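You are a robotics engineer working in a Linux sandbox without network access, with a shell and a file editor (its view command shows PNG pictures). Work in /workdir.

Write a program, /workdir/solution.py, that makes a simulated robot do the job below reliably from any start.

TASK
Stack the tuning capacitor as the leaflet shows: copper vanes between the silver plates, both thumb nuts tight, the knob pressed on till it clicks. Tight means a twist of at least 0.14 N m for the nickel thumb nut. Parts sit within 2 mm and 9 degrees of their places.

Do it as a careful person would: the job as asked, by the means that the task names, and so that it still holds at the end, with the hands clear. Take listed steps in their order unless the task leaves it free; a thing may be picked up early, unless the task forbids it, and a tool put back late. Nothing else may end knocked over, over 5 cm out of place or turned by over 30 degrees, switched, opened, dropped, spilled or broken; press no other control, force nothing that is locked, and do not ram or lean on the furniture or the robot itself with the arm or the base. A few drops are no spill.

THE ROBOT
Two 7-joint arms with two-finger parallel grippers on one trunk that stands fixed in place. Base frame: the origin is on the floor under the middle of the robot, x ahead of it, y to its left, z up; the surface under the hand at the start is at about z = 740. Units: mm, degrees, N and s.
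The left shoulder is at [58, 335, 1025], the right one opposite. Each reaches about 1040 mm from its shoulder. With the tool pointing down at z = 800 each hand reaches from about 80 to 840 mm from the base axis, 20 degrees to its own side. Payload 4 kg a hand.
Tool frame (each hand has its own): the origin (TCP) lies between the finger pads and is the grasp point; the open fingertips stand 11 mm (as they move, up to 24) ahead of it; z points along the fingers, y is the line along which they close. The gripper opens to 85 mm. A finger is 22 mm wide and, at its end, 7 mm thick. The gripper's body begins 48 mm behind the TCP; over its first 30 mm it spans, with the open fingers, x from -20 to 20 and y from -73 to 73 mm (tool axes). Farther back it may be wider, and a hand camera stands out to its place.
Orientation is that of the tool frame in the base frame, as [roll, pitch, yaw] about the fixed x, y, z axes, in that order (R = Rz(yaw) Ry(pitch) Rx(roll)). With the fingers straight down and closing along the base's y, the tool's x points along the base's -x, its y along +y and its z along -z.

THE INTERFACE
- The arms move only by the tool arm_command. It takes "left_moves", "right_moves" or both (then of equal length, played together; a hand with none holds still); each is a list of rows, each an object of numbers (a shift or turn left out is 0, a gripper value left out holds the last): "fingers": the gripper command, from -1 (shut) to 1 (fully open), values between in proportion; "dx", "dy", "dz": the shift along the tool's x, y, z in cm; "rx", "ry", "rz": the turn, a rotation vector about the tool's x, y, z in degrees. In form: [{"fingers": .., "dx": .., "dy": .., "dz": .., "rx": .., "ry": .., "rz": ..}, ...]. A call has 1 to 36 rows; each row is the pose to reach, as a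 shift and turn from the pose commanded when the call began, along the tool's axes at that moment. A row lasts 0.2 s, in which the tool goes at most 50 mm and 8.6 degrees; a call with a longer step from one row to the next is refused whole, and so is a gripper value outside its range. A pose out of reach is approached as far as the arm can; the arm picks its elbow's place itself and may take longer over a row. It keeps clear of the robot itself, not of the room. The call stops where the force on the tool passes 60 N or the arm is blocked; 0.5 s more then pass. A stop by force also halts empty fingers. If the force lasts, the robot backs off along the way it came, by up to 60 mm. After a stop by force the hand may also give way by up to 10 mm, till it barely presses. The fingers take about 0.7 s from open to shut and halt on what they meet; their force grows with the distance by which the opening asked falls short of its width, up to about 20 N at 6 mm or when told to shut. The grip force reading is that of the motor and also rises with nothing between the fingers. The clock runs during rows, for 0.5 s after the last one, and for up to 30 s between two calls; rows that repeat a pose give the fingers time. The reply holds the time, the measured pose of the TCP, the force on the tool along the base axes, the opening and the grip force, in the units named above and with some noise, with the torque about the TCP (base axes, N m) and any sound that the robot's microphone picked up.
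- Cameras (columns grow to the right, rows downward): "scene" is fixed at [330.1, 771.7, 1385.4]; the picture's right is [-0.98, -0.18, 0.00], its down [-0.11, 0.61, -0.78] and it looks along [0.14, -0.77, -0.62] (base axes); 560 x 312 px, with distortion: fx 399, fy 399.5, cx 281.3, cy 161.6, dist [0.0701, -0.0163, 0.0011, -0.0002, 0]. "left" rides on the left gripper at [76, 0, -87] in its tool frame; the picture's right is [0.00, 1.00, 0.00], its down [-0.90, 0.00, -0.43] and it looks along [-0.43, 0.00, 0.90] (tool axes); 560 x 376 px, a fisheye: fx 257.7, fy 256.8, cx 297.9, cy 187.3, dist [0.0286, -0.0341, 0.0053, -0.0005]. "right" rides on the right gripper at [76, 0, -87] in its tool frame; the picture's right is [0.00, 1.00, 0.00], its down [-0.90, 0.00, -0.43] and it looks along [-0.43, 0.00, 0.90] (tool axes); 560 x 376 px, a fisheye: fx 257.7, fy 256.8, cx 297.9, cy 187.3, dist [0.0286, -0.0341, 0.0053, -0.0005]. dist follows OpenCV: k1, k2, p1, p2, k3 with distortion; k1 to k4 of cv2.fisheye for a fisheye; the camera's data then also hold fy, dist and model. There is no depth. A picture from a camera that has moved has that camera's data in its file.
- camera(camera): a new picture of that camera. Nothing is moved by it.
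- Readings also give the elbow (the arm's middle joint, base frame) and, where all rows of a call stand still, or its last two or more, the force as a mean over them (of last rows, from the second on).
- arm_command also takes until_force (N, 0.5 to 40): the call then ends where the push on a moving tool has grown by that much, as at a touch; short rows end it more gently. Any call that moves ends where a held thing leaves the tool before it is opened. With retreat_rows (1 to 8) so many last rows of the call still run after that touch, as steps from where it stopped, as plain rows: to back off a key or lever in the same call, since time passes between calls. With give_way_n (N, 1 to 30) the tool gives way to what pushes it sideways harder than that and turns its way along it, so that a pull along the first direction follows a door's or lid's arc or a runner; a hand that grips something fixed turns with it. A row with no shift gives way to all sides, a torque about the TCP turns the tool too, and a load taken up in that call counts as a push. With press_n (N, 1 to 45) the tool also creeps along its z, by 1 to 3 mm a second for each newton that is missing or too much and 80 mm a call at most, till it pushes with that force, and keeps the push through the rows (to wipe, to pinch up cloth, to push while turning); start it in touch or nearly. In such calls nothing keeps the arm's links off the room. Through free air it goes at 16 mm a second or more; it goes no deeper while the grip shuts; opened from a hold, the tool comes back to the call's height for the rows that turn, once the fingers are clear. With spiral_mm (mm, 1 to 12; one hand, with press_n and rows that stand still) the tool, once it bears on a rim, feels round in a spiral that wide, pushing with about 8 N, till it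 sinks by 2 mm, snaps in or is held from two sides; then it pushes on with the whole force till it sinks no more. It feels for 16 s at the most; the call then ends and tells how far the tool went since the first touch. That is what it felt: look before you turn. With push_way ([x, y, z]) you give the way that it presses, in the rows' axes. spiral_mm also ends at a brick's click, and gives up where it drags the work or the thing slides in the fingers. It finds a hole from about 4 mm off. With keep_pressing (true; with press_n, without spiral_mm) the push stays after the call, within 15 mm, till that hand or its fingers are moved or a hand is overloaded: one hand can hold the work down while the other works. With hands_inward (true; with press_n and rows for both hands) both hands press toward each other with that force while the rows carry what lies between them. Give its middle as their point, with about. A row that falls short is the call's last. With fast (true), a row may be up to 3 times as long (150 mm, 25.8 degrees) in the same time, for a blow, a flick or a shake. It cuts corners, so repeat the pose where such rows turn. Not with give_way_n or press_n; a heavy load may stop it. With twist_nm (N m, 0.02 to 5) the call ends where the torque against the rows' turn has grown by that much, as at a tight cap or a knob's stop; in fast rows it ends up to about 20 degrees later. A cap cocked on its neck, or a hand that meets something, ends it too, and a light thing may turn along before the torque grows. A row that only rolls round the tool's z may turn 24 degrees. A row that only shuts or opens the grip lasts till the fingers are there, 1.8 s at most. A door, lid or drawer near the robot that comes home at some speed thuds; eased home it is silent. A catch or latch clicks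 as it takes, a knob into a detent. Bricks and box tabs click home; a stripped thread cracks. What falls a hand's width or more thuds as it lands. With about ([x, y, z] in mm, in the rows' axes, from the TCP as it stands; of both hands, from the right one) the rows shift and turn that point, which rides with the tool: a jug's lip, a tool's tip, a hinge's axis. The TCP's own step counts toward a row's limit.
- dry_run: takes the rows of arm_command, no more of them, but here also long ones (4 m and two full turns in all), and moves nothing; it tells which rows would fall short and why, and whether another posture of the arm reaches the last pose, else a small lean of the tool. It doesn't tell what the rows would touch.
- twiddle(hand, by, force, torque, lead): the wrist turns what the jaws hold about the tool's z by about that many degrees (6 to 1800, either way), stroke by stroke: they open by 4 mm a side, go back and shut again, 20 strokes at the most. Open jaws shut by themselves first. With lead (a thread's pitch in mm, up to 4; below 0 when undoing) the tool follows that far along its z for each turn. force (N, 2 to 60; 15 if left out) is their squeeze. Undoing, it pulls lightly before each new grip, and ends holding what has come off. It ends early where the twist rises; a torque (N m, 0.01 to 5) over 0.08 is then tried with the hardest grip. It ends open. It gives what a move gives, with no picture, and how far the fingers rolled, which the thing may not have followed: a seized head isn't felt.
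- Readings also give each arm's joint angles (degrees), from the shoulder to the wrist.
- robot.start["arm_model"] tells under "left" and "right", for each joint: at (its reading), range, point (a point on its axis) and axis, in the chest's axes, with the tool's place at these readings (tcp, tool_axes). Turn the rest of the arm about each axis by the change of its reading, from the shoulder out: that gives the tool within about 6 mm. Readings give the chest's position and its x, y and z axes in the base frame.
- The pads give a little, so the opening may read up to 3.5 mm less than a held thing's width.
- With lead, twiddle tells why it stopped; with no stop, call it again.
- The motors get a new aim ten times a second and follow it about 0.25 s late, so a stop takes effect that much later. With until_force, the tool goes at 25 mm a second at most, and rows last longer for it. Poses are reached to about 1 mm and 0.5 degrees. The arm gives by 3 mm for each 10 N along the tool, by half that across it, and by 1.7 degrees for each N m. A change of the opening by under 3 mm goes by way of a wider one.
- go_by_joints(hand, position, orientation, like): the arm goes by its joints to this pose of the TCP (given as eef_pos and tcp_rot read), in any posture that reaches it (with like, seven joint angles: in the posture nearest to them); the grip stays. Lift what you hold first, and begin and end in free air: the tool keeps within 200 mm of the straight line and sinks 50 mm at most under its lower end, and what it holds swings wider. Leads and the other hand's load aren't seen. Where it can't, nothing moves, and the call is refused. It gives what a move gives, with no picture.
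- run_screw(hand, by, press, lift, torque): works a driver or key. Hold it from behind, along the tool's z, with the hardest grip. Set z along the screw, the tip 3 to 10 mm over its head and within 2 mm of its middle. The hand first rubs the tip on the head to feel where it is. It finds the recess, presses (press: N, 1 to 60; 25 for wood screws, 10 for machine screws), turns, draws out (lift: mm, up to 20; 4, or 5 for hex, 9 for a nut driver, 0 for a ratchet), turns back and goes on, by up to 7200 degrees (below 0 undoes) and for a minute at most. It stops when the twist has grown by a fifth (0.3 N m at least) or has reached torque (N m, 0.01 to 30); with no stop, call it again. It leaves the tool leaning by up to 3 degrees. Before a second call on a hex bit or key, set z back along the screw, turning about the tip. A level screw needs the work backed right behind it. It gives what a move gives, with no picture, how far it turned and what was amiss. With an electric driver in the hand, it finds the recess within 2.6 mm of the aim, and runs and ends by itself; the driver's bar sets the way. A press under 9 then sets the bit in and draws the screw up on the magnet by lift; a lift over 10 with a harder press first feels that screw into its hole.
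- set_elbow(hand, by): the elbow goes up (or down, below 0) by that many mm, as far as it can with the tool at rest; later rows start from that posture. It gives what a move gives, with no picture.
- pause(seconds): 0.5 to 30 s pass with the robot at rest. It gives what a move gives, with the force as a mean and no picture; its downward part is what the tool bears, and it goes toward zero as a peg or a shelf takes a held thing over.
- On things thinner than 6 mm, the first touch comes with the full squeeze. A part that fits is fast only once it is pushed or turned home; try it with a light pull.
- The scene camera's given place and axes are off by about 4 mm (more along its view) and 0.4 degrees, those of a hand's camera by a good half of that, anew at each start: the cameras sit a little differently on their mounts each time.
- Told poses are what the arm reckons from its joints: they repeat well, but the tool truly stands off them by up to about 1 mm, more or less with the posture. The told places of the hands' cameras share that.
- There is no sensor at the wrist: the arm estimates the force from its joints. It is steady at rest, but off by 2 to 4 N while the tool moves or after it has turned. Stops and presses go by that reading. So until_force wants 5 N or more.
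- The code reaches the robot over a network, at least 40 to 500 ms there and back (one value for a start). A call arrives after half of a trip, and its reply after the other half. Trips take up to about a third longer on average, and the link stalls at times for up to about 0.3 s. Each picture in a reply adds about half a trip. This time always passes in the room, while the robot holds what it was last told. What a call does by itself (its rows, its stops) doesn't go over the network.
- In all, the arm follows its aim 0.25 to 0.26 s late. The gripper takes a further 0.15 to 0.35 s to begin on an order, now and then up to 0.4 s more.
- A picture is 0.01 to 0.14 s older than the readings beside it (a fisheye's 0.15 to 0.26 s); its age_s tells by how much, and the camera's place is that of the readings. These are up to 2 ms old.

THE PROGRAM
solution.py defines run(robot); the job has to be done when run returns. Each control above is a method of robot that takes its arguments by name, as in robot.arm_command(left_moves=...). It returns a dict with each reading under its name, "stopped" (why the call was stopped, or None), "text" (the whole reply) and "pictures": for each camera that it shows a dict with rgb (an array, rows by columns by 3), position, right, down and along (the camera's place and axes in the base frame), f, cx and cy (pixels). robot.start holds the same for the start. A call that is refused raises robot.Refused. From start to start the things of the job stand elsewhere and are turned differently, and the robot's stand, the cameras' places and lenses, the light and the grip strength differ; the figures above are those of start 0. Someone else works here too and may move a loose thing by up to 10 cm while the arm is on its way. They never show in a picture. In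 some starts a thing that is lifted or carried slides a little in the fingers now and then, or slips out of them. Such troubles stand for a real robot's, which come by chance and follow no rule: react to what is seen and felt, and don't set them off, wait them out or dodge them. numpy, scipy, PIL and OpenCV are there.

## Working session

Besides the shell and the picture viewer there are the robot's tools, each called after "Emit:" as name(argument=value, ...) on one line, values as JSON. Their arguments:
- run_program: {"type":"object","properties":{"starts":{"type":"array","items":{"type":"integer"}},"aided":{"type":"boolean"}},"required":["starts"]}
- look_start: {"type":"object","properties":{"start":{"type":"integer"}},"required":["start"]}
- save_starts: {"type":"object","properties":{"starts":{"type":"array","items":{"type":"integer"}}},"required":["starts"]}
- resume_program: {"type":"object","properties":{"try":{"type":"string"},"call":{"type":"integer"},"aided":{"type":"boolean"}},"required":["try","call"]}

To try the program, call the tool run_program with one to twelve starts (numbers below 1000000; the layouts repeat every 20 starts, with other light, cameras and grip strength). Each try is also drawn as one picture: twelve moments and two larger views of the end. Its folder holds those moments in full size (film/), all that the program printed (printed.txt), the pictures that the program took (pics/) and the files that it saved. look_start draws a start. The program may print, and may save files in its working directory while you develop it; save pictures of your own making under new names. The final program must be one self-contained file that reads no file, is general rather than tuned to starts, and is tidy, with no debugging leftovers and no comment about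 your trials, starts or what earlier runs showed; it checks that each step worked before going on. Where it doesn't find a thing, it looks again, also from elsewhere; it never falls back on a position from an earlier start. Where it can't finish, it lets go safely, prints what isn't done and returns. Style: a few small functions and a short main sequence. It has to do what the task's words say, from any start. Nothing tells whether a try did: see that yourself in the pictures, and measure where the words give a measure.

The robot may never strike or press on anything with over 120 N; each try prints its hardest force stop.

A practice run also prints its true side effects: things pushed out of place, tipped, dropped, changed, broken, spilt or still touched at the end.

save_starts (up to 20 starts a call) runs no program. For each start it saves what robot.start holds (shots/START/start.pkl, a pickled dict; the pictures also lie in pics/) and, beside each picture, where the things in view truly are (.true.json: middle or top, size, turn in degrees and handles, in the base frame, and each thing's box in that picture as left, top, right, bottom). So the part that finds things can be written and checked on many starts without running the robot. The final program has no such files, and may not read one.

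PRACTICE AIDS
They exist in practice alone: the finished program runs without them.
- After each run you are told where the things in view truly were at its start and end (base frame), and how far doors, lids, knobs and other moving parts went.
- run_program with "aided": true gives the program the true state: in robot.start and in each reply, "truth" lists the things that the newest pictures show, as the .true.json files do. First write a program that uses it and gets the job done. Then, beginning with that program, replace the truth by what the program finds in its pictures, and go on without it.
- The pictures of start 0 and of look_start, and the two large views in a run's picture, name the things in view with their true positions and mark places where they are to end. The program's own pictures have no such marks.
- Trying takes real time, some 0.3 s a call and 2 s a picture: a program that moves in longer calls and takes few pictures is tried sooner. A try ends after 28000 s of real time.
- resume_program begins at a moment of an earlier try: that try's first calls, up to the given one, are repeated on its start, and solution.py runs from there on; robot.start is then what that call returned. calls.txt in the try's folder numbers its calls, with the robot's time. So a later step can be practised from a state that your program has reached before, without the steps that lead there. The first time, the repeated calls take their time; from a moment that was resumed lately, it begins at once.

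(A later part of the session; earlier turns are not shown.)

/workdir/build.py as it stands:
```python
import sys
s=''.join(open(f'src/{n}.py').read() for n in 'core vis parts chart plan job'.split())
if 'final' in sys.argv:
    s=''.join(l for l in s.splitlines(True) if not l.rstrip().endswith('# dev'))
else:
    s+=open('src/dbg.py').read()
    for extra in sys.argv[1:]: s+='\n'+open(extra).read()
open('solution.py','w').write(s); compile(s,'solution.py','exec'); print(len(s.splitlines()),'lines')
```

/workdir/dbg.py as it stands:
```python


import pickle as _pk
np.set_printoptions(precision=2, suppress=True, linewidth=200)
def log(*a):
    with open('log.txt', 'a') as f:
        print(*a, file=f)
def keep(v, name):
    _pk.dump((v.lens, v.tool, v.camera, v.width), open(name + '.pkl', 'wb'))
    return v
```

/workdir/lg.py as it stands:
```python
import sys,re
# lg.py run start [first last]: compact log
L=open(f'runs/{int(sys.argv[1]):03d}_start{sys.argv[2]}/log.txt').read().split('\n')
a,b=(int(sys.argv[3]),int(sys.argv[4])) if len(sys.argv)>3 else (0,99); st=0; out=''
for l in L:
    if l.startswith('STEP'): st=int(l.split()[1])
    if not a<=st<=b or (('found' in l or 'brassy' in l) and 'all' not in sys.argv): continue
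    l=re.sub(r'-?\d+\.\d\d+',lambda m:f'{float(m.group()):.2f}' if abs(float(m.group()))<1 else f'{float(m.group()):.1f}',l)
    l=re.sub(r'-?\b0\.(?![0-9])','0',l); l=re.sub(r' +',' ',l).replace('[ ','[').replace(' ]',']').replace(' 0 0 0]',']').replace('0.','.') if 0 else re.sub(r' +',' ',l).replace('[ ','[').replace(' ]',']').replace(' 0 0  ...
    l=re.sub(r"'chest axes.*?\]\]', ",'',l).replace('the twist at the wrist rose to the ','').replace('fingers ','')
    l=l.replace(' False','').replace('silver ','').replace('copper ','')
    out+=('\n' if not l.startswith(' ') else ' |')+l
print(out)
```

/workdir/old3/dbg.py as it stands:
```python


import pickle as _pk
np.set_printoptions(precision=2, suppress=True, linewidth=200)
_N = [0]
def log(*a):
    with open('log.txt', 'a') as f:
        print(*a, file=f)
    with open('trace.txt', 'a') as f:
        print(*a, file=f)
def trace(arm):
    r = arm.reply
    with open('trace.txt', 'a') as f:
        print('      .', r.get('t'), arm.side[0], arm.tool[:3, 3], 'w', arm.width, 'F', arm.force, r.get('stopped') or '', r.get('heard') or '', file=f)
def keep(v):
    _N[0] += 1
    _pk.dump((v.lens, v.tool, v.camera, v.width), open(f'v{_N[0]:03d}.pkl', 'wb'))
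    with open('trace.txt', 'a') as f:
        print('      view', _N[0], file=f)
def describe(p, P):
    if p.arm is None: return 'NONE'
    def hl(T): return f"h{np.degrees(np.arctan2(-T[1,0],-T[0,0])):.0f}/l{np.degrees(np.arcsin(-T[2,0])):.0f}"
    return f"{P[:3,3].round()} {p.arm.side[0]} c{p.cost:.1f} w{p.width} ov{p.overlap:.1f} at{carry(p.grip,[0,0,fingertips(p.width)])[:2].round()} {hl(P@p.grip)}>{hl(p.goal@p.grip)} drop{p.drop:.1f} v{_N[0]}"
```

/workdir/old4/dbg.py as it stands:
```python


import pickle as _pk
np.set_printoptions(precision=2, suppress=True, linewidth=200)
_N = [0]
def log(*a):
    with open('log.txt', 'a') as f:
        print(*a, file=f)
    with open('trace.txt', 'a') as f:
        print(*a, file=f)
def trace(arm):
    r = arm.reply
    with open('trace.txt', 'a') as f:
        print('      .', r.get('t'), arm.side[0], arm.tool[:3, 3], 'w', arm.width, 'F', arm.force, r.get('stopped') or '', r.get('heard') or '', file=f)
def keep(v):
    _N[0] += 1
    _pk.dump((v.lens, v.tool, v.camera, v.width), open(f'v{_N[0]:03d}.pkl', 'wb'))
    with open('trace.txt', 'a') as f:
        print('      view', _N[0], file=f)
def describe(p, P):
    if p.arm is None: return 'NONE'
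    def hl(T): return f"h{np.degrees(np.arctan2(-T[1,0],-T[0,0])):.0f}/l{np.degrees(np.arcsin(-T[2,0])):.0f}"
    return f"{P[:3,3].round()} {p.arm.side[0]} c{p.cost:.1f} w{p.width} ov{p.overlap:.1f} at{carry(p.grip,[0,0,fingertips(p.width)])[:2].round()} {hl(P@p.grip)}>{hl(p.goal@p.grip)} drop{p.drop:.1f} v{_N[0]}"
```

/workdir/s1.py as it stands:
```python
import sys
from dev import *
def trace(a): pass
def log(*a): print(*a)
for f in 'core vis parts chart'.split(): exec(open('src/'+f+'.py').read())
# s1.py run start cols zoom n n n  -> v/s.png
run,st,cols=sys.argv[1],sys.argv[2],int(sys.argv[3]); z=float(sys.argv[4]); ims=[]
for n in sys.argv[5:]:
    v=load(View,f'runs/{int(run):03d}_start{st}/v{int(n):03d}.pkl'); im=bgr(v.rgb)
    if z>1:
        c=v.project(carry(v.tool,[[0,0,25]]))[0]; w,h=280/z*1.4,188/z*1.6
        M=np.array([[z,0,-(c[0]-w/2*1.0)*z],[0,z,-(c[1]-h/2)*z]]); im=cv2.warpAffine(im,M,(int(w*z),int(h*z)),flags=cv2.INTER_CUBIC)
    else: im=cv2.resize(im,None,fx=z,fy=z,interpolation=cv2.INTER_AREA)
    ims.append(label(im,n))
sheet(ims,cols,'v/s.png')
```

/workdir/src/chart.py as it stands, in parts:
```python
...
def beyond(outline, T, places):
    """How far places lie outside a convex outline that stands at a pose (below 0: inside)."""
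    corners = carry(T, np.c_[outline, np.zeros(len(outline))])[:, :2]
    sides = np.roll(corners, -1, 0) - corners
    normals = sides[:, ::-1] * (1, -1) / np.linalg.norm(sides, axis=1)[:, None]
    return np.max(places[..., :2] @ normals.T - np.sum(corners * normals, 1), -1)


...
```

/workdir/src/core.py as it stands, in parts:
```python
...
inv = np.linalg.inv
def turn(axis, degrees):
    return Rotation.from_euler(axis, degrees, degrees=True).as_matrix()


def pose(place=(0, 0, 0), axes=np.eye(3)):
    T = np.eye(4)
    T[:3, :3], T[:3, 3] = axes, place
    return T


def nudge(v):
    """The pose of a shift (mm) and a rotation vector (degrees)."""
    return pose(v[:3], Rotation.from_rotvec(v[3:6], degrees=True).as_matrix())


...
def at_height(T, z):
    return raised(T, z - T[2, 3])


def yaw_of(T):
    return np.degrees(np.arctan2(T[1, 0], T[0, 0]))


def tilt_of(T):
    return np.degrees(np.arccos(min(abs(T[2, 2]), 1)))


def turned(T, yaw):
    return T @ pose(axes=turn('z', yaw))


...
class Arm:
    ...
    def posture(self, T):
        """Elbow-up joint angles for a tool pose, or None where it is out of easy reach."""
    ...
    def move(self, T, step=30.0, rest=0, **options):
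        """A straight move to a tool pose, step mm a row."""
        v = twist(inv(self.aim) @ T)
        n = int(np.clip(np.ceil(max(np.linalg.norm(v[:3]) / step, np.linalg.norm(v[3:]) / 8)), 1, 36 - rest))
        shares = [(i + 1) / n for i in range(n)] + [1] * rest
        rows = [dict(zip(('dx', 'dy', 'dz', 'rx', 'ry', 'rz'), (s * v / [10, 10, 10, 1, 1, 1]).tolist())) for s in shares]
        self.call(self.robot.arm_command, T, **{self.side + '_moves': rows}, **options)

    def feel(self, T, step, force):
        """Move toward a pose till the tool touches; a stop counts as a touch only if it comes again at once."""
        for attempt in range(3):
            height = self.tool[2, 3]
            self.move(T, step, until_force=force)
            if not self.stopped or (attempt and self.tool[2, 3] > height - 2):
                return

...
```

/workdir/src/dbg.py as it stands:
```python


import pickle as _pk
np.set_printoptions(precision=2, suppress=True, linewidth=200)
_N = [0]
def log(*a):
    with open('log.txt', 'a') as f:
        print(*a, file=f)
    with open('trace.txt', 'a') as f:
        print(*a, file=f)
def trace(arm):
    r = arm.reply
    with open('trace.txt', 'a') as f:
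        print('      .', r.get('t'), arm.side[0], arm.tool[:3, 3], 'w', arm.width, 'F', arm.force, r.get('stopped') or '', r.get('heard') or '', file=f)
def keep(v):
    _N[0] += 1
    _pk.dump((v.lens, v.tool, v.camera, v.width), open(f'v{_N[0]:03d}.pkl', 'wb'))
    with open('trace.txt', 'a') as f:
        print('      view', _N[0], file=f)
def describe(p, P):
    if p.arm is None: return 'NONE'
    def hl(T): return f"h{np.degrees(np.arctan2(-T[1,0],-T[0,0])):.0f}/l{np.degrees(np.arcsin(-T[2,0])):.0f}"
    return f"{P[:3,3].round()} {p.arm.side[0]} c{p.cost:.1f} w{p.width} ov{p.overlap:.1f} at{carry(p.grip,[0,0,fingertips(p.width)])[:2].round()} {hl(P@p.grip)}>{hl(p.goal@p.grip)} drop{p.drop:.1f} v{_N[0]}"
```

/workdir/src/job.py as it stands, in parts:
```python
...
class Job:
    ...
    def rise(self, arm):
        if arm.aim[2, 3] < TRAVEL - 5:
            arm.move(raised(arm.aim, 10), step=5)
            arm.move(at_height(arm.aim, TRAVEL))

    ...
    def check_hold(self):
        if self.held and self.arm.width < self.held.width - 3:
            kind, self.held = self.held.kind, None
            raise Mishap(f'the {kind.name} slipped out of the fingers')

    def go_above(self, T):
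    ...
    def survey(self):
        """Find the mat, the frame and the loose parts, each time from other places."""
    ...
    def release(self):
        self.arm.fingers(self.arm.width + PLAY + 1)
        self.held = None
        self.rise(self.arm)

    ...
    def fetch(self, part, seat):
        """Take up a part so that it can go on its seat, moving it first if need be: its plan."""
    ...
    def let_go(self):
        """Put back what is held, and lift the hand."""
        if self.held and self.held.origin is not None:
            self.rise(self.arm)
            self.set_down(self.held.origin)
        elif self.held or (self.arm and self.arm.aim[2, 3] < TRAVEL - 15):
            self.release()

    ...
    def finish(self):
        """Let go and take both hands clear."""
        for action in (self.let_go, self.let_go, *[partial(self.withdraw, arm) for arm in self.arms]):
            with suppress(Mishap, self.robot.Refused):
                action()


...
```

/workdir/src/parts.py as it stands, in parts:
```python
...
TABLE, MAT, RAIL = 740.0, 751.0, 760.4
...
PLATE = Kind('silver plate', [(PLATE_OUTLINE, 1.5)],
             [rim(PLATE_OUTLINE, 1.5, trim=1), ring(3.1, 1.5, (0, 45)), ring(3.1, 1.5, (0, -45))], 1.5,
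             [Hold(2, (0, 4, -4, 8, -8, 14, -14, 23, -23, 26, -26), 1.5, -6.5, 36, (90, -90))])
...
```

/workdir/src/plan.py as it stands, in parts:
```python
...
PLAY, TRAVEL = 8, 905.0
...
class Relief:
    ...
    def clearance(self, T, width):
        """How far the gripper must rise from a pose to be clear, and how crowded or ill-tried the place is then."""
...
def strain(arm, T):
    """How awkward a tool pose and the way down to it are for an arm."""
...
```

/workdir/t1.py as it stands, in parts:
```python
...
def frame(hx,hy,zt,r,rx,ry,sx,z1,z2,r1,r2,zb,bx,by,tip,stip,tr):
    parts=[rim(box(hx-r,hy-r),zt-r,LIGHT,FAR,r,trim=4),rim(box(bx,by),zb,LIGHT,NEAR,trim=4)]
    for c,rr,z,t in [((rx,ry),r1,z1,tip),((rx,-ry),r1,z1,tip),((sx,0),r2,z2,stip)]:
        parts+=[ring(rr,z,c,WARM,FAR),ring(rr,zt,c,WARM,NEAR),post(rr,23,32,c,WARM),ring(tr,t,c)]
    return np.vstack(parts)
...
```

```bash
cd /workdir && cat > x_flat.py <<'EOF'
def run(robot):
    """Dev: lay a plate flat or let it fall at chance places, and fetch it each time."""
    job = Job(robot); job.survey()
    rng = np.random.default_rng(int(robot.start['pictures']['left']['f'] * 100))
    seat = job.todo[0].pose
    part = sorted([p for p in job.parts if p.kind is PLATE], key=lambda p: np.linalg.norm(p.pose[:2, 3] - job.frame[:2, 3]))[0]
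    home = part.pose; others = [p.pose for p in job.parts if p.kind is PLATE and p is not part]
    job.fetch(part, seat)
    for n in range(4):
        if not job.held: break
        if n % 2 == 0:
            for _ in range(20000):
                G = at_height(job.relief.mat @ pose([rng.uniform(-130, 130), rng.uniform(-100, 170), 0], turn('z', rng.uniform(0, 360))), MAT + 12)
                A = G @ inv(job.held.pose)
                if strain(job.arm, A) < 9 and job.relief.heights[beyond(PLATE.outline, G, job.relief.chart.places) < 4].max() < MAT + 1 and job.relief.clearance(A, 36)[0] < 1: break
            job.go_above(A); job.arm.feel(A, 5, 10)
        else:
            A = at_height(job.arm.tool, TRAVEL); goal = job.frame[:2, 3] + rng.uniform(-60, 60, 2)
            G = pose([*(home[:2, 3] + rng.uniform(0.15, 0.7) * (goal - home[:2, 3])), 880], turn('z', yaw_of(home) + rng.uniform(-60, 60)))
            A = G @ inv(job.held.pose)
            if job.arm.posture(at_height(A, TRAVEL)) is None: A = turned(G, 180) @ inv(job.held.pose)
            job.go_above(A); job.arm.move(job.arm.aim @ nudge(np.r_[0, 0, 0, 0, rng.uniform(-15, 15), 0]))
        job.release(); t = job.arm.reply['t']; log('DROP', n)
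        for attempt in range(5):
            try:
                job.let_go(); job.survey()
                loose = [p for p in job.parts if p.kind is PLATE]
                part = max(loose, key=lambda p: min(np.linalg.norm((p.pose - Q)[:2, 3]) for Q in others))
                print(n, len(loose), 'lies', part.pose[:3, 3].round(), round(yaw_of(part.pose)), 'tilt', round(tilt_of(part.pose)), end=' ')
                plan = job.fetch(part, seat); job.rise(job.arm); job.check_hold()
                print('taken', round(plan.overlap, 1), 'in', round(job.arm.reply['t'] - t), 's'); break
            except Mishap as e:
                print('MISHAP', e); log('MISHAP', e)
    job.finish()
EOF
python build.py x_flat.py
```

```text
1249 lines
```

Emit:
run_program(starts=[45,48,53,58])

```text
start 45: the program ran to its end; ended at 857 s after 495 calls; force stops 0; side effects: none; picture: runs/025_start45/film.png
truly, at the start (base frame, mm): capacitor frame middle [456.0, 85.0, 802.0], turned -90.0 degrees; fixed plate middle [325.0, 280.0, 761.0], turned -90.0 degrees; brass spacer middle [330.0, 28.0, 756.0], turned 34.0 degrees; brass spacer middle [610.0, 166.0, 745.0], turned -71.0 degrees; copper moving vane middle [326.0, -120.0, 757.0], turned -90.0 degrees; fixed plate middle [395.0, 280.0, 761.0], turned -90.0 degrees; brass spacer middle [279.0, 91.0, 756.0], turned 87.0 degrees; brass spacer middle [385.0, 182.0, 756.0], turned -72.0 degrees; copper moving vane middle [414.0, -120.0, 757.0], turned -90.0 degrees; fixed plate middle [465.0, 280.0, 761.0], turned -90.0 degrees; brass spacer middle [275.0, 19.0, 756.0], turned 38.0 degrees; brass spacer middle [593.0, 2.0, 756.0], turned 33.0 degrees; copper moving vane middle [502.0, -120.0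, 757.0], turned -90.0 degrees; fixed plate middle [535.0, 280.0, 761.0], turned -90.0 degrees; brass spacer middle [475.0, 178.0, 756.0], turned -156.0 degrees; brass spacer middle [242.0, 199.0, 745.0], turned 43.0 degrees
truly, at the end (base frame, mm): capacitor frame middle [456.0, 85.0, 802.0], turned -90.0 degrees; fixed plate middle [325.0, 280.0, 761.0], turned -90.0 degrees; brass spacer middle [330.0, 28.0, 756.0], turned 34.0 degrees; brass spacer middle [610.0, 166.0, 745.0], turned -71.0 degrees; copper moving vane middle [326.0, -120.0, 757.0], turned -90.0 degrees; fixed plate middle [394.0, 280.0, 761.0], turned -90.0 degrees; brass spacer middle [279.0, 91.0, 756.0], turned 87.0 degrees; brass spacer middle [385.0, 182.0, 756.0], turned -72.0 degrees; copper moving vane middle [414.0, -120.0, 757.0], turned -90.0 degrees; fixed plate middle [447.0, 216.0, 761.0], turned -71.0 degrees; brass spacer middle [275.0, 19.0, 756.0], turned 38.0 degrees; brass spacer middle [593.0, 2.0, 756.0], turned 33.0 degrees; copper moving vane middle [502.0, -120.0, 757.0], turned -90.0 degrees; fixed plate middle [536.0, 280.0, 761.0], turned -88.0 degrees; brass spacer middle [474.0, 177.0, 756.0], turned -157.0 degrees; brass spacer middle [242.0, 199.0, 745.0], turned 43.0 degrees
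0 4 lies [387. -16. 751.] 28 tilt 0 taken 6.1 in 335 s
1 4 lies [476. 252. 759.] -46 tilt 8 taken 6.1 in 102 s
2 4 lies [316. 136. 751.] 33 tilt 0 taken 6.1 in 131 s
3 4 lies [445. 215. 760.] 20 tilt 0 taken 8.0 in 63 s

start 48: the program ran to its end; ended at 1074 s after 608 calls; force stops 0; side effects: tc fixed is still touched; picture: runs/025_start48/film.png
truly, at the start (base frame, mm): capacitor frame middle [456.0, 85.0, 802.0], turned -90.0 degrees; fixed plate middle [325.0, 280.0, 761.0], turned -90.0 degrees; brass spacer middle [485.0, 355.0, 756.0], turned 88.0 degrees; brass spacer middle [612.0, 324.0, 745.0], turned 72.0 degrees; copper moving vane middle [326.0, -120.0, 757.0], turned -90.0 degrees; fixed plate middle [395.0, 280.0, 761.0], turned -90.0 degrees; brass spacer middle [252.0, 346.0, 745.0], turned 107.0 degrees; brass spacer middle [279.0, 183.0, 756.0], turned 104.0 degrees; copper moving vane middle [414.0, -120.0, 757.0], turned -90.0 degrees; fixed plate middle [465.0, 280.0, 761.0], turned -90.0 degrees; brass spacer middle [613.0, 225.0, 745.0], turned -23.0 degrees; brass spacer middle [580.0, 270.0, 756.0], turned -166.0 degrees; copper moving vane middle [502.0, -120.0, 757.0], turned -90.0 degrees; fixed plate middle [535.0, 280.0, 761.0], turned -90.0 degrees; brass spacer middle [553.0, -88.0, 756.0], turned -116.0 degrees; brass spacer middle [246.0, -130.0, 745.0], turned 103.0 degrees
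truly, at the end (base frame, mm): capacitor frame middle [456.0, 85.0, 802.0], turned -90.0 degrees; fixed plate middle [325.0, 280.0, 761.0], turned -90.0 degrees; brass spacer middle [485.0, 355.0, 756.0], turned 88.0 degrees; brass spacer middle [612.0, 324.0, 745.0], turned 72.0 degrees; copper moving vane middle [326.0, -120.0, 757.0], turned -90.0 degrees; fixed plate middle [395.0, 280.0, 761.0], turned -90.0 degrees; brass spacer middle [252.0, 346.0, 745.0], turned 107.0 degrees; brass spacer middle [279.0, 183.0, 756.0], turned 104.0 degrees; copper moving vane middle [414.0, -120.0, 757.0], turned -90.0 degrees; fixed plate middle [516.0, 88.0, 763.0], turned -90.0 degrees; brass spacer middle [613.0, 225.0, 745.0], turned -23.0 degrees; brass spacer middle [580.0, 270.0, 756.0], turned -166.0 degrees; copper moving vane middle [502.0, -120.0, 757.0], turned -90.0 degrees; fixed plate middle [391.0, 480.0, 1061.0], turned 174.0 degrees; brass spacer middle [246.0, -130.0, 745.0], turned 103.0 degrees; top plate middle [553.0, 85.0, 764.0], turned -90.0 degrees
0 4 lies [305. 105. 751.] 93 tilt 0 taken 6.1 in 119 s
1 3 lies [532. 280. 760.] 0 tilt 0 MISHAP the silver plate slipped out of the fingers
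1 3 lies [533. 296. 760.] 0 tilt 0 taken 8.0 in 154 s
2 4 lies [514.  88. 764.] 0 tilt 37 MISHAP a place is out of reach
2 3 lies [328. 139. 751.] 139 tilt 0 taken 6.1 in 190 s
3 3 lies [472. 223. 758.] 59 tilt 6 MISHAP the fingers did not take the silver plate
3 3 lies [466. 215. 751.] 61 tilt 0 MISHAP the silver plate is not where it was
3 2 lies [392. 280. 760.] 0 tilt 0 MISHAP the fingers met something by the silver plate
3 3 lies [515.  88. 764.] 0 tilt 36 MISHAP a place is out of reach
3 2 lies [393. 280. 760.] 0 tilt 0 MISHAP the fingers met something by the silver plate

start 53: the program ran to its end; ended at 580 s after 315 calls; force stops 0; side effects: none; picture: runs/025_start53/film.png
truly, at the start (base frame, mm): capacitor frame middle [381.0, 80.0, 802.0], turned 93.0 degrees; fixed plate middle [325.0, 280.0, 761.0], turned -90.0 degrees; brass spacer middle [483.0, 130.0, 756.0], turned 103.0 degrees; brass spacer middle [257.0, 169.0, 745.0], turned -118.0 degrees; copper moving vane middle [333.0, -118.0, 757.0], turned 60.0 degrees; fixed plate middle [395.0, 280.0, 761.0], turned -90.0 degrees; brass spacer middle [551.0, -4.0, 756.0], turned 6.0 degrees; brass spacer middle [274.0, 354.0, 756.0], turned 62.0 degrees; copper moving vane middle [414.0, -120.0, 757.0], turned -90.0 degrees; fixed plate middle [465.0, 280.0, 761.0], turned -90.0 degrees; brass spacer middle [259.0, -46.0, 745.0], turned -2.0 degrees; brass spacer middle [410.0, -31.0, 756.0], turned 106.0 degrees; copper moving vane middle [502.0, -120.0, 757.0], turned -90.0 degrees; fixed plate middle [535.0, 280.0, 761.0], turned -90.0 degrees; brass spacer middle [489.0, 198.0, 756.0], turned 5.0 degrees; brass spacer middle [236.0, -151.0, 745.0], turned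 -168.0 degrees
truly, at the end (base frame, mm): capacitor frame middle [381.0, 80.0, 802.0], turned 93.0 degrees; fixed plate middle [325.0, 280.0, 761.0], turned -90.0 degrees; brass spacer middle [483.0, 130.0, 756.0], turned 103.0 degrees; copper moving vane middle [333.0, -118.0, 757.0], turned 60.0 degrees; fixed plate middle [300.0, 184.0, 752.0], turned 179.0 degrees; brass spacer middle [551.0, -4.0, 756.0], turned 6.0 degrees; copper moving vane middle [414.0, -120.0, 757.0], turned -90.0 degrees; fixed plate middle [465.0, 280.0, 761.0], turned -90.0 degrees; brass spacer middle [410.0, -31.0, 756.0], turned 106.0 degrees; copper moving vane middle [502.0, -120.0, 757.0], turned -90.0 degrees; fixed plate middle [535.0, 280.0, 761.0], turned -90.0 degrees; brass spacer middle [489.0, 198.0, 756.0], turned 5.0 degrees; top plate middle [567.0, 98.0, 762.0], turned 49.0 degrees; nickel thumb nut middle [307.0, -27.0, 757.0], turned -90.0 degrees; nickel thumb nut middle [363.0, -27.0, 757.0], turned -90.0 degrees; skirted knob middle [465.0, -33.0, 761.0], turned -90.0 degrees
0 4 lies [426. 186. 751.] -111 tilt 0 MISHAP a part lies where the fingers cannot take it
0 4 lies [334. 190. 751.] -94 tilt 0 MISHAP a part lies where the fingers cannot take it
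0 4 lies [334. 190. 753.] -94 tilt 2 MISHAP a part lies where the fingers cannot take it
0 4 lies [300. 187. 751.] -91 tilt 0 MISHAP a part lies where the fingers cannot take it
0 4 lies [300. 186. 752.] -91 tilt 1 MISHAP a part lies where the fingers cannot take it

start 58: the program ran to its end; ended at 1749 s after 919 calls; force stops 0; side effects: none; picture: runs/025_start58/film.png
truly, at the start (base frame, mm): capacitor frame middle [525.0, 91.0, 802.0], turned -163.0 degrees; fixed plate middle [525.0, 280.0, 761.0], turned -90.0 degrees; brass spacer middle [473.0, 230.0, 756.0], turned -1.0 degrees; brass spacer middle [782.0, 192.0, 756.0], turned 127.0 degrees; copper moving vane middle [526.0, -120.0, 757.0], turned -90.0 degrees; fixed plate middle [595.0, 280.0, 761.0], turned -90.0 degrees; brass spacer middle [462.0, 260.0, 746.0], turned -61.0 degrees; brass spacer middle [809.0, 149.0, 745.0], turned 6.0 degrees; copper moving vane middle [614.0, -120.0, 757.0], turned -90.0 degrees; fixed plate middle [665.0, 280.0, 761.0], turned -90.0 degrees; brass spacer middle [640.0, 176.0, 756.0], turned -86.0 degrees; brass spacer middle [743.0, -52.0, 756.0], turned 140.0 degrees; copper moving vane middle [702.0, -120.0, 757.0], turned -90.0 degrees; fixed plate middle [735.0, 280.0, 761.0], turned -90.0 degrees; brass spacer middle [441.0, -74.0, 745.0], turned 54.0 degrees; brass spacer middle [448.0, 327.0, 745.0], turned 16.0 degrees
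truly, at the end (base frame, mm): capacitor frame middle [524.0, 91.0, 802.0], turned -163.0 degrees; fixed plate middle [527.0, 297.0, 761.0], turned -90.0 degrees; brass spacer middle [781.0, 192.0, 756.0], turned 127.0 degrees; copper moving vane middle [526.0, -120.0, 757.0], turned -90.0 degrees; fixed plate middle [594.0, 280.0, 761.0], turned -90.0 degrees; brass spacer middle [462.0, 261.0, 746.0], turned -61.0 degrees; brass spacer middle [809.0, 149.0, 745.0], turned 6.0 degrees; copper moving vane middle [614.0, -120.0, 757.0], turned -90.0 degrees; fixed plate middle [664.0, 280.0, 761.0], turned -90.0 degrees; brass spacer middle [701.0, 200.0, 756.0], turned -79.0 degrees; brass spacer middle [743.0, -52.0, 756.0], turned 140.0 degrees; copper moving vane middle [702.0, -120.0, 757.0], turned -90.0 degrees; fixed plate middle [734.0, 280.0, 761.0], turned -90.0 degrees; brass spacer middle [448.0, 327.0, 745.0], turned 16.0 degrees; top plate middle [753.0, 85.0, 764.0], turned -90.0 degrees; nickel thumb nut middle [507.0, -27.0, 757.0], turned -90.0 degrees
0 4 lies [654. 124. 751.] -102 tilt 0 MISHAP the silver plate is not where it was
0 4 lies [635. 144. 751.] -116 tilt 0 MISHAP the silver plate is not where it was
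0 4 lies [622. 167. 751.] -118 tilt 0 taken 6.1 in 547 s
1 4 lies [529. 227. 758.] 50 tilt 6 MISHAP the silver plate is not where it was
1 4 lies [507. 212. 751.] 64 tilt 0 taken 4.4 in 202 s
2 4 lies [654.  13. 751.] 95 tilt 0 MISHAP the silver plate cannot be taken well
2 4 lies [497. 181. 751.] 89 tilt 0 taken 6.1 in 630 s
3 4 lies [535. 244. 760.] 12 tilt 8 taken 8.0 in 128 s
```

```bash
cd /workdir; for s in 53 58; do echo == $s; python lg.py 25 $s | tr '|' '\n' | grep -E "drag|inspect|MISHAP|DROP|plan" | cut -c1-125; done
```

```text
== 53
 inspect plate [0.06 -0.26 0 0 0 0.02] 1.0 
 plan [392. 280. 760.] l c1.2 w36 ov8.0 at[2. 8.] h90/l0>h90/l0 drop0.0 v13 
 inspect plate [0.17 -0.07 0 0 0 0.01] 1.0 
 plan True [392. 263. 760.] l c1.6 w36 ov8.0 at[2. -26.] h-90/l0>h93/l0 drop5.0 v16 
DROP 0
 drag [426.3 186.2 751. 0 0 -110.7] > [381.2 191.6 751. 0 0 -90.1] 0.1 touch 0.1 
 inspect plate [7.9 38.6 0 0 0 -15.5] 0.58 
 drag [419.8 183.6 751. 0 0 -105.7] > [376.3 191.6 751. 0 0 -90.1] 0.0 touch 0.2 
 inspect plate [2.8 13.1 0 0 0 -9.9] 1.0 
 drag [389.4 188.7 751. 0 0 -100.] > [346.9 191.7 751. 0 0 -90.1] 0.0 touch 0.1 
 inspect plate [3.0 22.9 0 0 0 -7.4] 1.0 
 drag [369.9 188.7 751. 0 0 -97.5] > [327.3 191.7 751. 0 0 -90.1] 0.1 touch 0.0 
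 inspect plate [3.1 25.6 0 0 0 -5.8] 1.0 
 drag [353.0 188.6 751. 0 0 -96.0] > [307.7 191.8 751. 0 0 -90.1] 0.3 touch 0.1 
 inspect plate [2.1 25.7 0 0 0 -3.5] 1.0
MISHAP a part lies where the cannot take it
MISHAP a part lies where the cannot take it
 drag [333.8 189.6 752.9 -1.6 -0.74 -93.7] > [291.6 186.5 751. 0 0 -89.9] 0.6 touch -1.4 
 inspect plate [0.02 8.1 0 0 0 -1.3] 1.0
MISHAP a part lies where the cannot take it
MISHAP a part lies where the cannot take it
MISHAP a part lies where the cannot take it
== 58
 inspect plate [-0.73 0.07 0 0 0 -0.02] 1.0 
 plan [524. 280. 760.] l c1.2 w36 ov8.0 at[2. 8.] h90/l0>h90/l0 drop0.0 v13 
 inspect plate [0.94 -0.07 0 0 0 0.13] 1.0 
 plan True [525. 262. 760.] l c1.5 w36 ov8.0 at[2. -26.] h-90/l0>h-163/l0 drop5.0 v16 
DROP 0
 drag [654.3 124.3 751. 0 0 -101.8] > [615.7 166.9 751. 0 0 -150.0] 0.0 touch 0.2 
 inspect plate [-16.2 46.5 0 0 0 33.5] 0.45
MISHAP the plate is not where it was
 drag [634.9 143.9 751. 0 0 -116.2] > [595.8 186.3 751. 0 0 -135.0] 0.0 touch -0.1 
 inspect plate [0.47 14.4 0 0 0 16.6] 0.48
MISHAP the plate is not where it was
 drag [621.8 167.1 751. 0 0 -118.1] > [586.2 196.4 751. 0 0 -90.0] 0.1 touch 0.0 
 inspect plate [8.1 23.0 0 0 0 -16.8] 1.0 
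 drag [609.2 188.3 751. 0 0 -106.8] > [566.6 196.4 751. 0 0 -90.0] 0.1 touch 0.1 
 inspect plate [5.7 29.7 0 0 0 -12.9] 1.0 
 drag [596.3 190.7 751. 0 0 -102.9] > [551.9 196.4 751. 0 0 -90.0] 0.1 touch 0.0 
 inspect plate [5.0 27.2 0 0 0 -10.6] 1.0 
 drag [579.1 191.4 751. 0 0 -100.5] > [537.2 196.4 751. 0 0 -90.0] 0.1 touch 0.1 
 inspect plate [4.5 24.0 0 0 0 -10.3] 1.0 
 drag [561.2 191.8 751. 0 0 -100.3] > [517.6 191.5 751. 0 0 -90.0] 0.1 touch -0.1 
 inspect plate [2.2 30.2 0 0 0 -8.3] 1.0 
 drag [547.8 189.3 751. 0 0 -98.3] > [502.9 191.4 751. 0 0 -90.0] 0.1 touch 0.0 
 inspect plate [3.9 19.9 0 0 0 -6.] 1.0 
 drag [522.8 187.6 751. 0 0 -96.0] > [478.4 186.5 751. 0 0 -90.0] 0.1 touch -0.1 
 inspect plate [1.9 19.2 0 0 0 -3.4] 1.0 
 drag [497.6 184.7 751. 0 0 -93.4] > [478.4 186.5 751. 0 0 -90.0] 0.1 touch -0.1 
 inspect plate [0.65 8.2 0 0 0 -0.7] 1.0 
 drag [486.6 185.9 751. 0 0 -90.7] > [478.4 186.5 751. 0 0 -90.0] 0.1 touch 0.2 
 inspect plate [0.47 4.3 0 0 0 -0.02] 1.0 
 inspect plate [0.29 0.03 0 0 0 -0.1] 0.99 
 plan True [483. 186. 751.] l c2.6 w36 ov6.1 at[2. -26.] h180/l10>h-163/l10 drop36.9 v51 
DROP 1
 drag [528.6 227.0 757.6 6.3 -1.7 50.5] > [502.9 190.8 751. 0 0 90.2] 0.2 touch -0.2 
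 inspect plate [30.9 -31.7 0 0 0 -41.8] 0.27
MISHAP the plate is not where it was
 drag [507.2 211.6 751. 0 0 64.3] > [478.0 206.0 751. 0 0 90.] 0.1 touch 0.6 
 inspect plate [-5.5 -3.8 1.3 0.82 -0.48 -12.1] 1.0 
 inspect plate [0.38 -0.39 0 0 0 -0.16] 0.98 
 plan True [482. 201. 752.] l c5.8 w36 ov4.4 at[2. 26.] h168/l-9>h17/l-10 drop3.7 v70 
DROP 2
 drag [653.8 13. 751. 0 0 94.6] > [674.3 59.3 751. 0 0 45.1] 0.2 touch 0.2 
 inspect plate [-9.2 1.1 0.69 -0.08 -1.2 17.0] 1.0 
 drag [667.1 53.6 751.7 0.4 -1.2 62.1] > [664.4 98.5 751. 0 0 45.1] 0.0 touch -0.4 
 inspect plate [-2.8 -12.8 0 0 0 8.0] 1.0 
 drag [671.6 87.5 751. 0 0 53.1] > [654.6 132.8 751. 0 0 45.1] 0.0 touch -0.2 
 inspect plate [-1.8 -18.0 0 0 0 6.3] 1.0 
 drag [666.1 118.8 751. 0 0 51.4] > [625.1 162.2 751. 0 0 45.1] 0.0 touch 0.1 
 inspect plate [0.41 -32.1 0 0 0 4.0] 1.0 
 drag [648.1 139.8 751. 0 0 49.1] > [605.5 181.8 751. 0 0 60.1] 0.0 touch 0.1 
 inspect plate [-2.0 -29.6 0 0 0 -3.2] 1.0 
 drag [630.2 165.3 751. 0 0 56.9] > [585.9 191.5 751. 0 0 75.1] 0.1 touch 0.3 
 inspect plate [-3.6 -26.2 0 0 0 -8.8] 1.0 
 drag [610.3 181.3 751. 0 0 66.3] > [566.3 196.4 751. 0 0 90.1] 0.1 touch 0.1 
 inspect plate [-5.3 -30.1 0 0 0 -11.4] 1.0 
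 drag [596.4 191.2 751. 0 0 78.7] > [551.6 196.4 751. 0 0 90.1] 0.1 touch 0.1 
 inspect plate [-3.7 -29.7 0 0 0 -8.0] 1.0 
 drag [581.3 192.7 751. 0 0 82.1] > [536.9 191.4 751. 0 0 105.1] 0.1 touch 0.0 
 inspect plate [-3.1 -26.6 0 0 0 -12.1] 1.0 
 drag [563.5 195.4 751. 0 0 93.0] > [517.3 191.4 751. 0 0 105.1] 0.0 touch -0.2 
 inspect plate [-2.1 -25.2 0 0 0 -6.4] 1.0 
 drag [542.2 196. 751. 0 0 98.7] > [497.7 186.5 751. 0 0 105.1] 0.0 touch -0.1 
 inspect plate [-1.5 -25.2 0 0 0 -3.4] 1.0 
 drag [522.4 191.6 751. 0 0 101.7] > [478.1 181.6 751. 0 0 90.1] 0.0 touch -0.2 
 inspect plate [-0.77 -8. 0 0 0 -1.3] 0.6
MISHAP the plate cannot be taken well
 drag [497.5 180.7 751. 0 0 88.8] > [478.0 181.5 751. 0 0 90.0] 0.0 touch 0.2 
 inspect plate [-2.0 -9.0 0 0 0 2.5] 1.0 
 drag [487.0 179.6 751. 0 0 92.5] > [478.0 181.5 751. 0 0 90.0] 0.0 touch 0.0 
 inspect plate [-1.8 -2.3 0 0 0 2.2] 1.0 
 inspect plate [0.38 0.03 0 0 0 -0.13] 0.97 
 plan True [480. 180. 751.] l c3.1 w36 ov6.1 at[2. 23.] h-178/l10>h17/l10 drop42.4 v101 
DROP 3
 inspect plate [-0.54 0 0 0 0 -0.05] 1.0 
 plan [535. 244. 760.] l c1.7 w36 ov4.6 at[2. -14.] h102/l-2>h90/l-10 drop0.0 v111 
 inspect plate [0.44 0.27 0 0 0 -0.03] 1.0 
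 plan True [525. 297. 760.] l c1.4 w36 ov8.0 at[2. -26.] h-90/l0>h-163/l0 drop5.0 v114 
```

```bash
cd /workdir && python lg.py 25 48 | tr '|' '\n' | grep -E "drag|inspect|MISHAP|DROP|plan|held" | cut -c1-125 | tail -32; ls runs/025_start48/v*.pkl | tail -1
```

```text
 held [0.05 -0.23 0.01 0 0 -0.16] 0.94 width 36.1 20.6
DROP 2
MISHAP a place is out of reach
 drag [328.2 139.3 751. 0 0 139.2] > [282.1 137.0 751. 0 0 90.1] 0.2 touch 0.2 
 inspect plate [-4.1 -16.3 0 0 0 13.5] 1.0 
 drag [298.4 132.9 751. 0 0 103.7] > [277.2 132.1 751. 0 0 90.1] 0.4 touch 0.2 
 inspect plate [-1.3 -9.6 0 0 0 3.8] 1.0 
 drag [286.8 130.8 751. 0 0 93.9] > [277.2 132.1 751. 0 0 90.1] 0.5 touch 0.0 
 inspect plate [-0.58 -3.4 0 0 0 1.] 1.0 
 inspect plate [0.33 0.28 0 0 0 -0.36] 0.91 
 plan True [280. 132. 751.] l c2.9 w36 ov6.1 at[2. 26.] h-179/l10>h90/l10 drop36.9 v68 
 held [0.23 -0.07 0.03 0 0 0.01] 1.0 width 36.1 20.4
DROP 3
 inspect plate [0.06 0.31 0 0 0 -0.09] 1.0 
 plan [472. 223. 758.] l c2.4 w36 ov3.8 at[2. -23.] h149/l4>h90/l0 drop0.0 v78 
MISHAP the did not take the plate
 drag [465.9 215.4 751. 0 0 61.4] > [507.9 206.3 751. 0 0 90.1] 0.1 touch -0.3 
 inspect plate [8.1 36.1 0 0 0 -19.8] 0.6 
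 drag [471.7 214.3 751. 0 0 70.2] > [517.7 206.3 751. 0 0 90.1] 0.1 touch -0.1 
 inspect plate [0.85 13.9 0 0 0 -11.5] 1.0 
 drag [503.7 207.1 751. 0 0 78.6] > [547.1 206.3 751. 0 0 90.1] 0.1 touch -0.1 
 inspect plate [-0.62 28.2 0 0 0 -8.0] 1.0 
 drag [518.9 205.7 751. 0 0 82.0] > [561.8 206.3 751. 0 0 90.1] 0.1 touch 0.0 
 inspect plate [0.41 2.4 0 0 0 3.8] 0.27
MISHAP the plate is not where it was
 inspect plate [0.23 -0.15 0 0 0 -0.08] 0.99 
 plan [393. 280. 760.] l c1.1 w36 ov8.0 at[2. 8.] h90/l0>h90/l0 drop0.0 v98 
MISHAP the met something by the plate
MISHAP a place is out of reach
 inspect plate [-0.21 0.32 0 0 0 -0.18] 0.87 
 plan [392. 280. 760.] l c1.1 w36 ov8.0 at[2. -8.] h-90/l0>h-90/l0 drop0.0 v114 
MISHAP the met something by the plate
runs/025_start48/v115.pkl
```

```bash
cd /workdir && grep -n "view 8[6-9]\|view 9[0-2]\|drag" runs/025_start48/trace.txt | tail -12 | cut -c1-100; n=$(grep -n "drag \[518" runs/025_start48/trace.txt | cut -d: -f1); sed -n "$((n-3)),$((n+20))p" runs/025_start48/trace.txt | cut -c1-150; python s1.py 25 48 3 1 88 89 90 91 99 115
```

```text
609:  drag [286.76 130.85 751.     0.     0.    93.93] > [277.17 132.13 751.     0.     0.    90.14]
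775:      view 86
834:  drag [465.93 215.4  751.     0.     0.    61.36] > [507.86 206.27 751.     0.     0.    90.08]
850:      view 87
857:  drag [471.74 214.33 751.     0.     0.    70.25] > [517.66 206.29 751.     0.     0.    90.08]
873:      view 88
880:  drag [503.73 207.12 751.     0.     0.    78.62] > [547.06 206.33 751.     0.     0.    90.08]
896:      view 89
903:  drag [518.87 205.67 751.     0.     0.    82.05] > [561.76 206.35 751.     0.     0.    90.08]
919:      view 90
925:      view 91
928:      view 92
      . 872.6 l [519.4 207.8 785.9] w 46.5 F [-0.3 -0.7  1.2]  
      . 875.7 l [519.2 207.8 774. ] w 46.5 F [-0.7  0.1  0.1] stopped in row 12 (left hand): the force on the tool changed by as much as was asked; th
      . 877.1 l [519.6 207.7 774. ] w 46.5 F [ 0.  -0.1  0.6] stopped in row 4 (left hand): the force on the tool changed by as much as was asked; the
  drag [518.87 205.67 751.     0.     0.    82.05] > [561.76 206.35 751.     0.     0.    90.08] 0.1 touch 0.0
      . 877.9 l [519.5 207.7 773.9] w 46.5 F [-0.9  0.   3.9]  
      . 879.0 l [522.9 207.8 773.6] w 46.8 F [-0.8 -0.2  5.2]  
      . 879.8 l [526.8 207.9 773.7] w 47.3 F [-2.6 -0.3  7. ]  
      . 880.7 l [531.8 207.7 774.3] w 48.7 F [-2.8  0.4  7.4]  
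      . 881.5 l [536.2 208.  774.4] w 48.7 F [-4.2  0.   8.8]  
      . 882.4 l [541.8 207.2 774.5] w 48.4 F [-3.  -0.4  6.6]  
      . 883.2 l [546.5 207.3 774.3] w 48.4 F [-2.5 -0.6  7. ]  
      . 884.1 l [551.8 207.3 774.5] w 48.4 F [-2.7 -1.   6.8]  
      . 884.9 l [556.3 207.1 774.3] w 48.4 F [-2.7 -1.   5.8]  
      . 885.7 l [561.3 207.7 774. ] w 48.4 F [-2.1  0.1  5.8]  
      . 886.7 l [562.1 208.6 781.1] w 46.5 F [ 1.3  0.5 -0.4]  
      . 888.4 l [560.8 208.6 905.3] w 46.5 F [ 1.6 -0.6 -1.5]  
      . 889.8 l [561.  208.5 905.3] w 85.1 F [ 1.6 -0.5 -0.9]  
      . 890.7 l [561.  208.5 905.3] w 85.1 F [ 1.5 -0.5 -0.9]  
      . 891.9 l [561.  208.5 905.3] w 85.1 F [ 1.5 -0.4 -0.8]  
      view 90
  inspect silver plate False [0.41 2.44 0.   0.   0.   3.8 ] 0.27
MISHAP the silver plate is not where it was
      . 893.0 l [561.  208.5 905.3] w 85.1 F [ 1.6 -0.5 -0.8]  
      . 899.1 l [ 493.5  155.9 1060. ] w 85.1 F [ 0.7  1.3 -0.9]  
```

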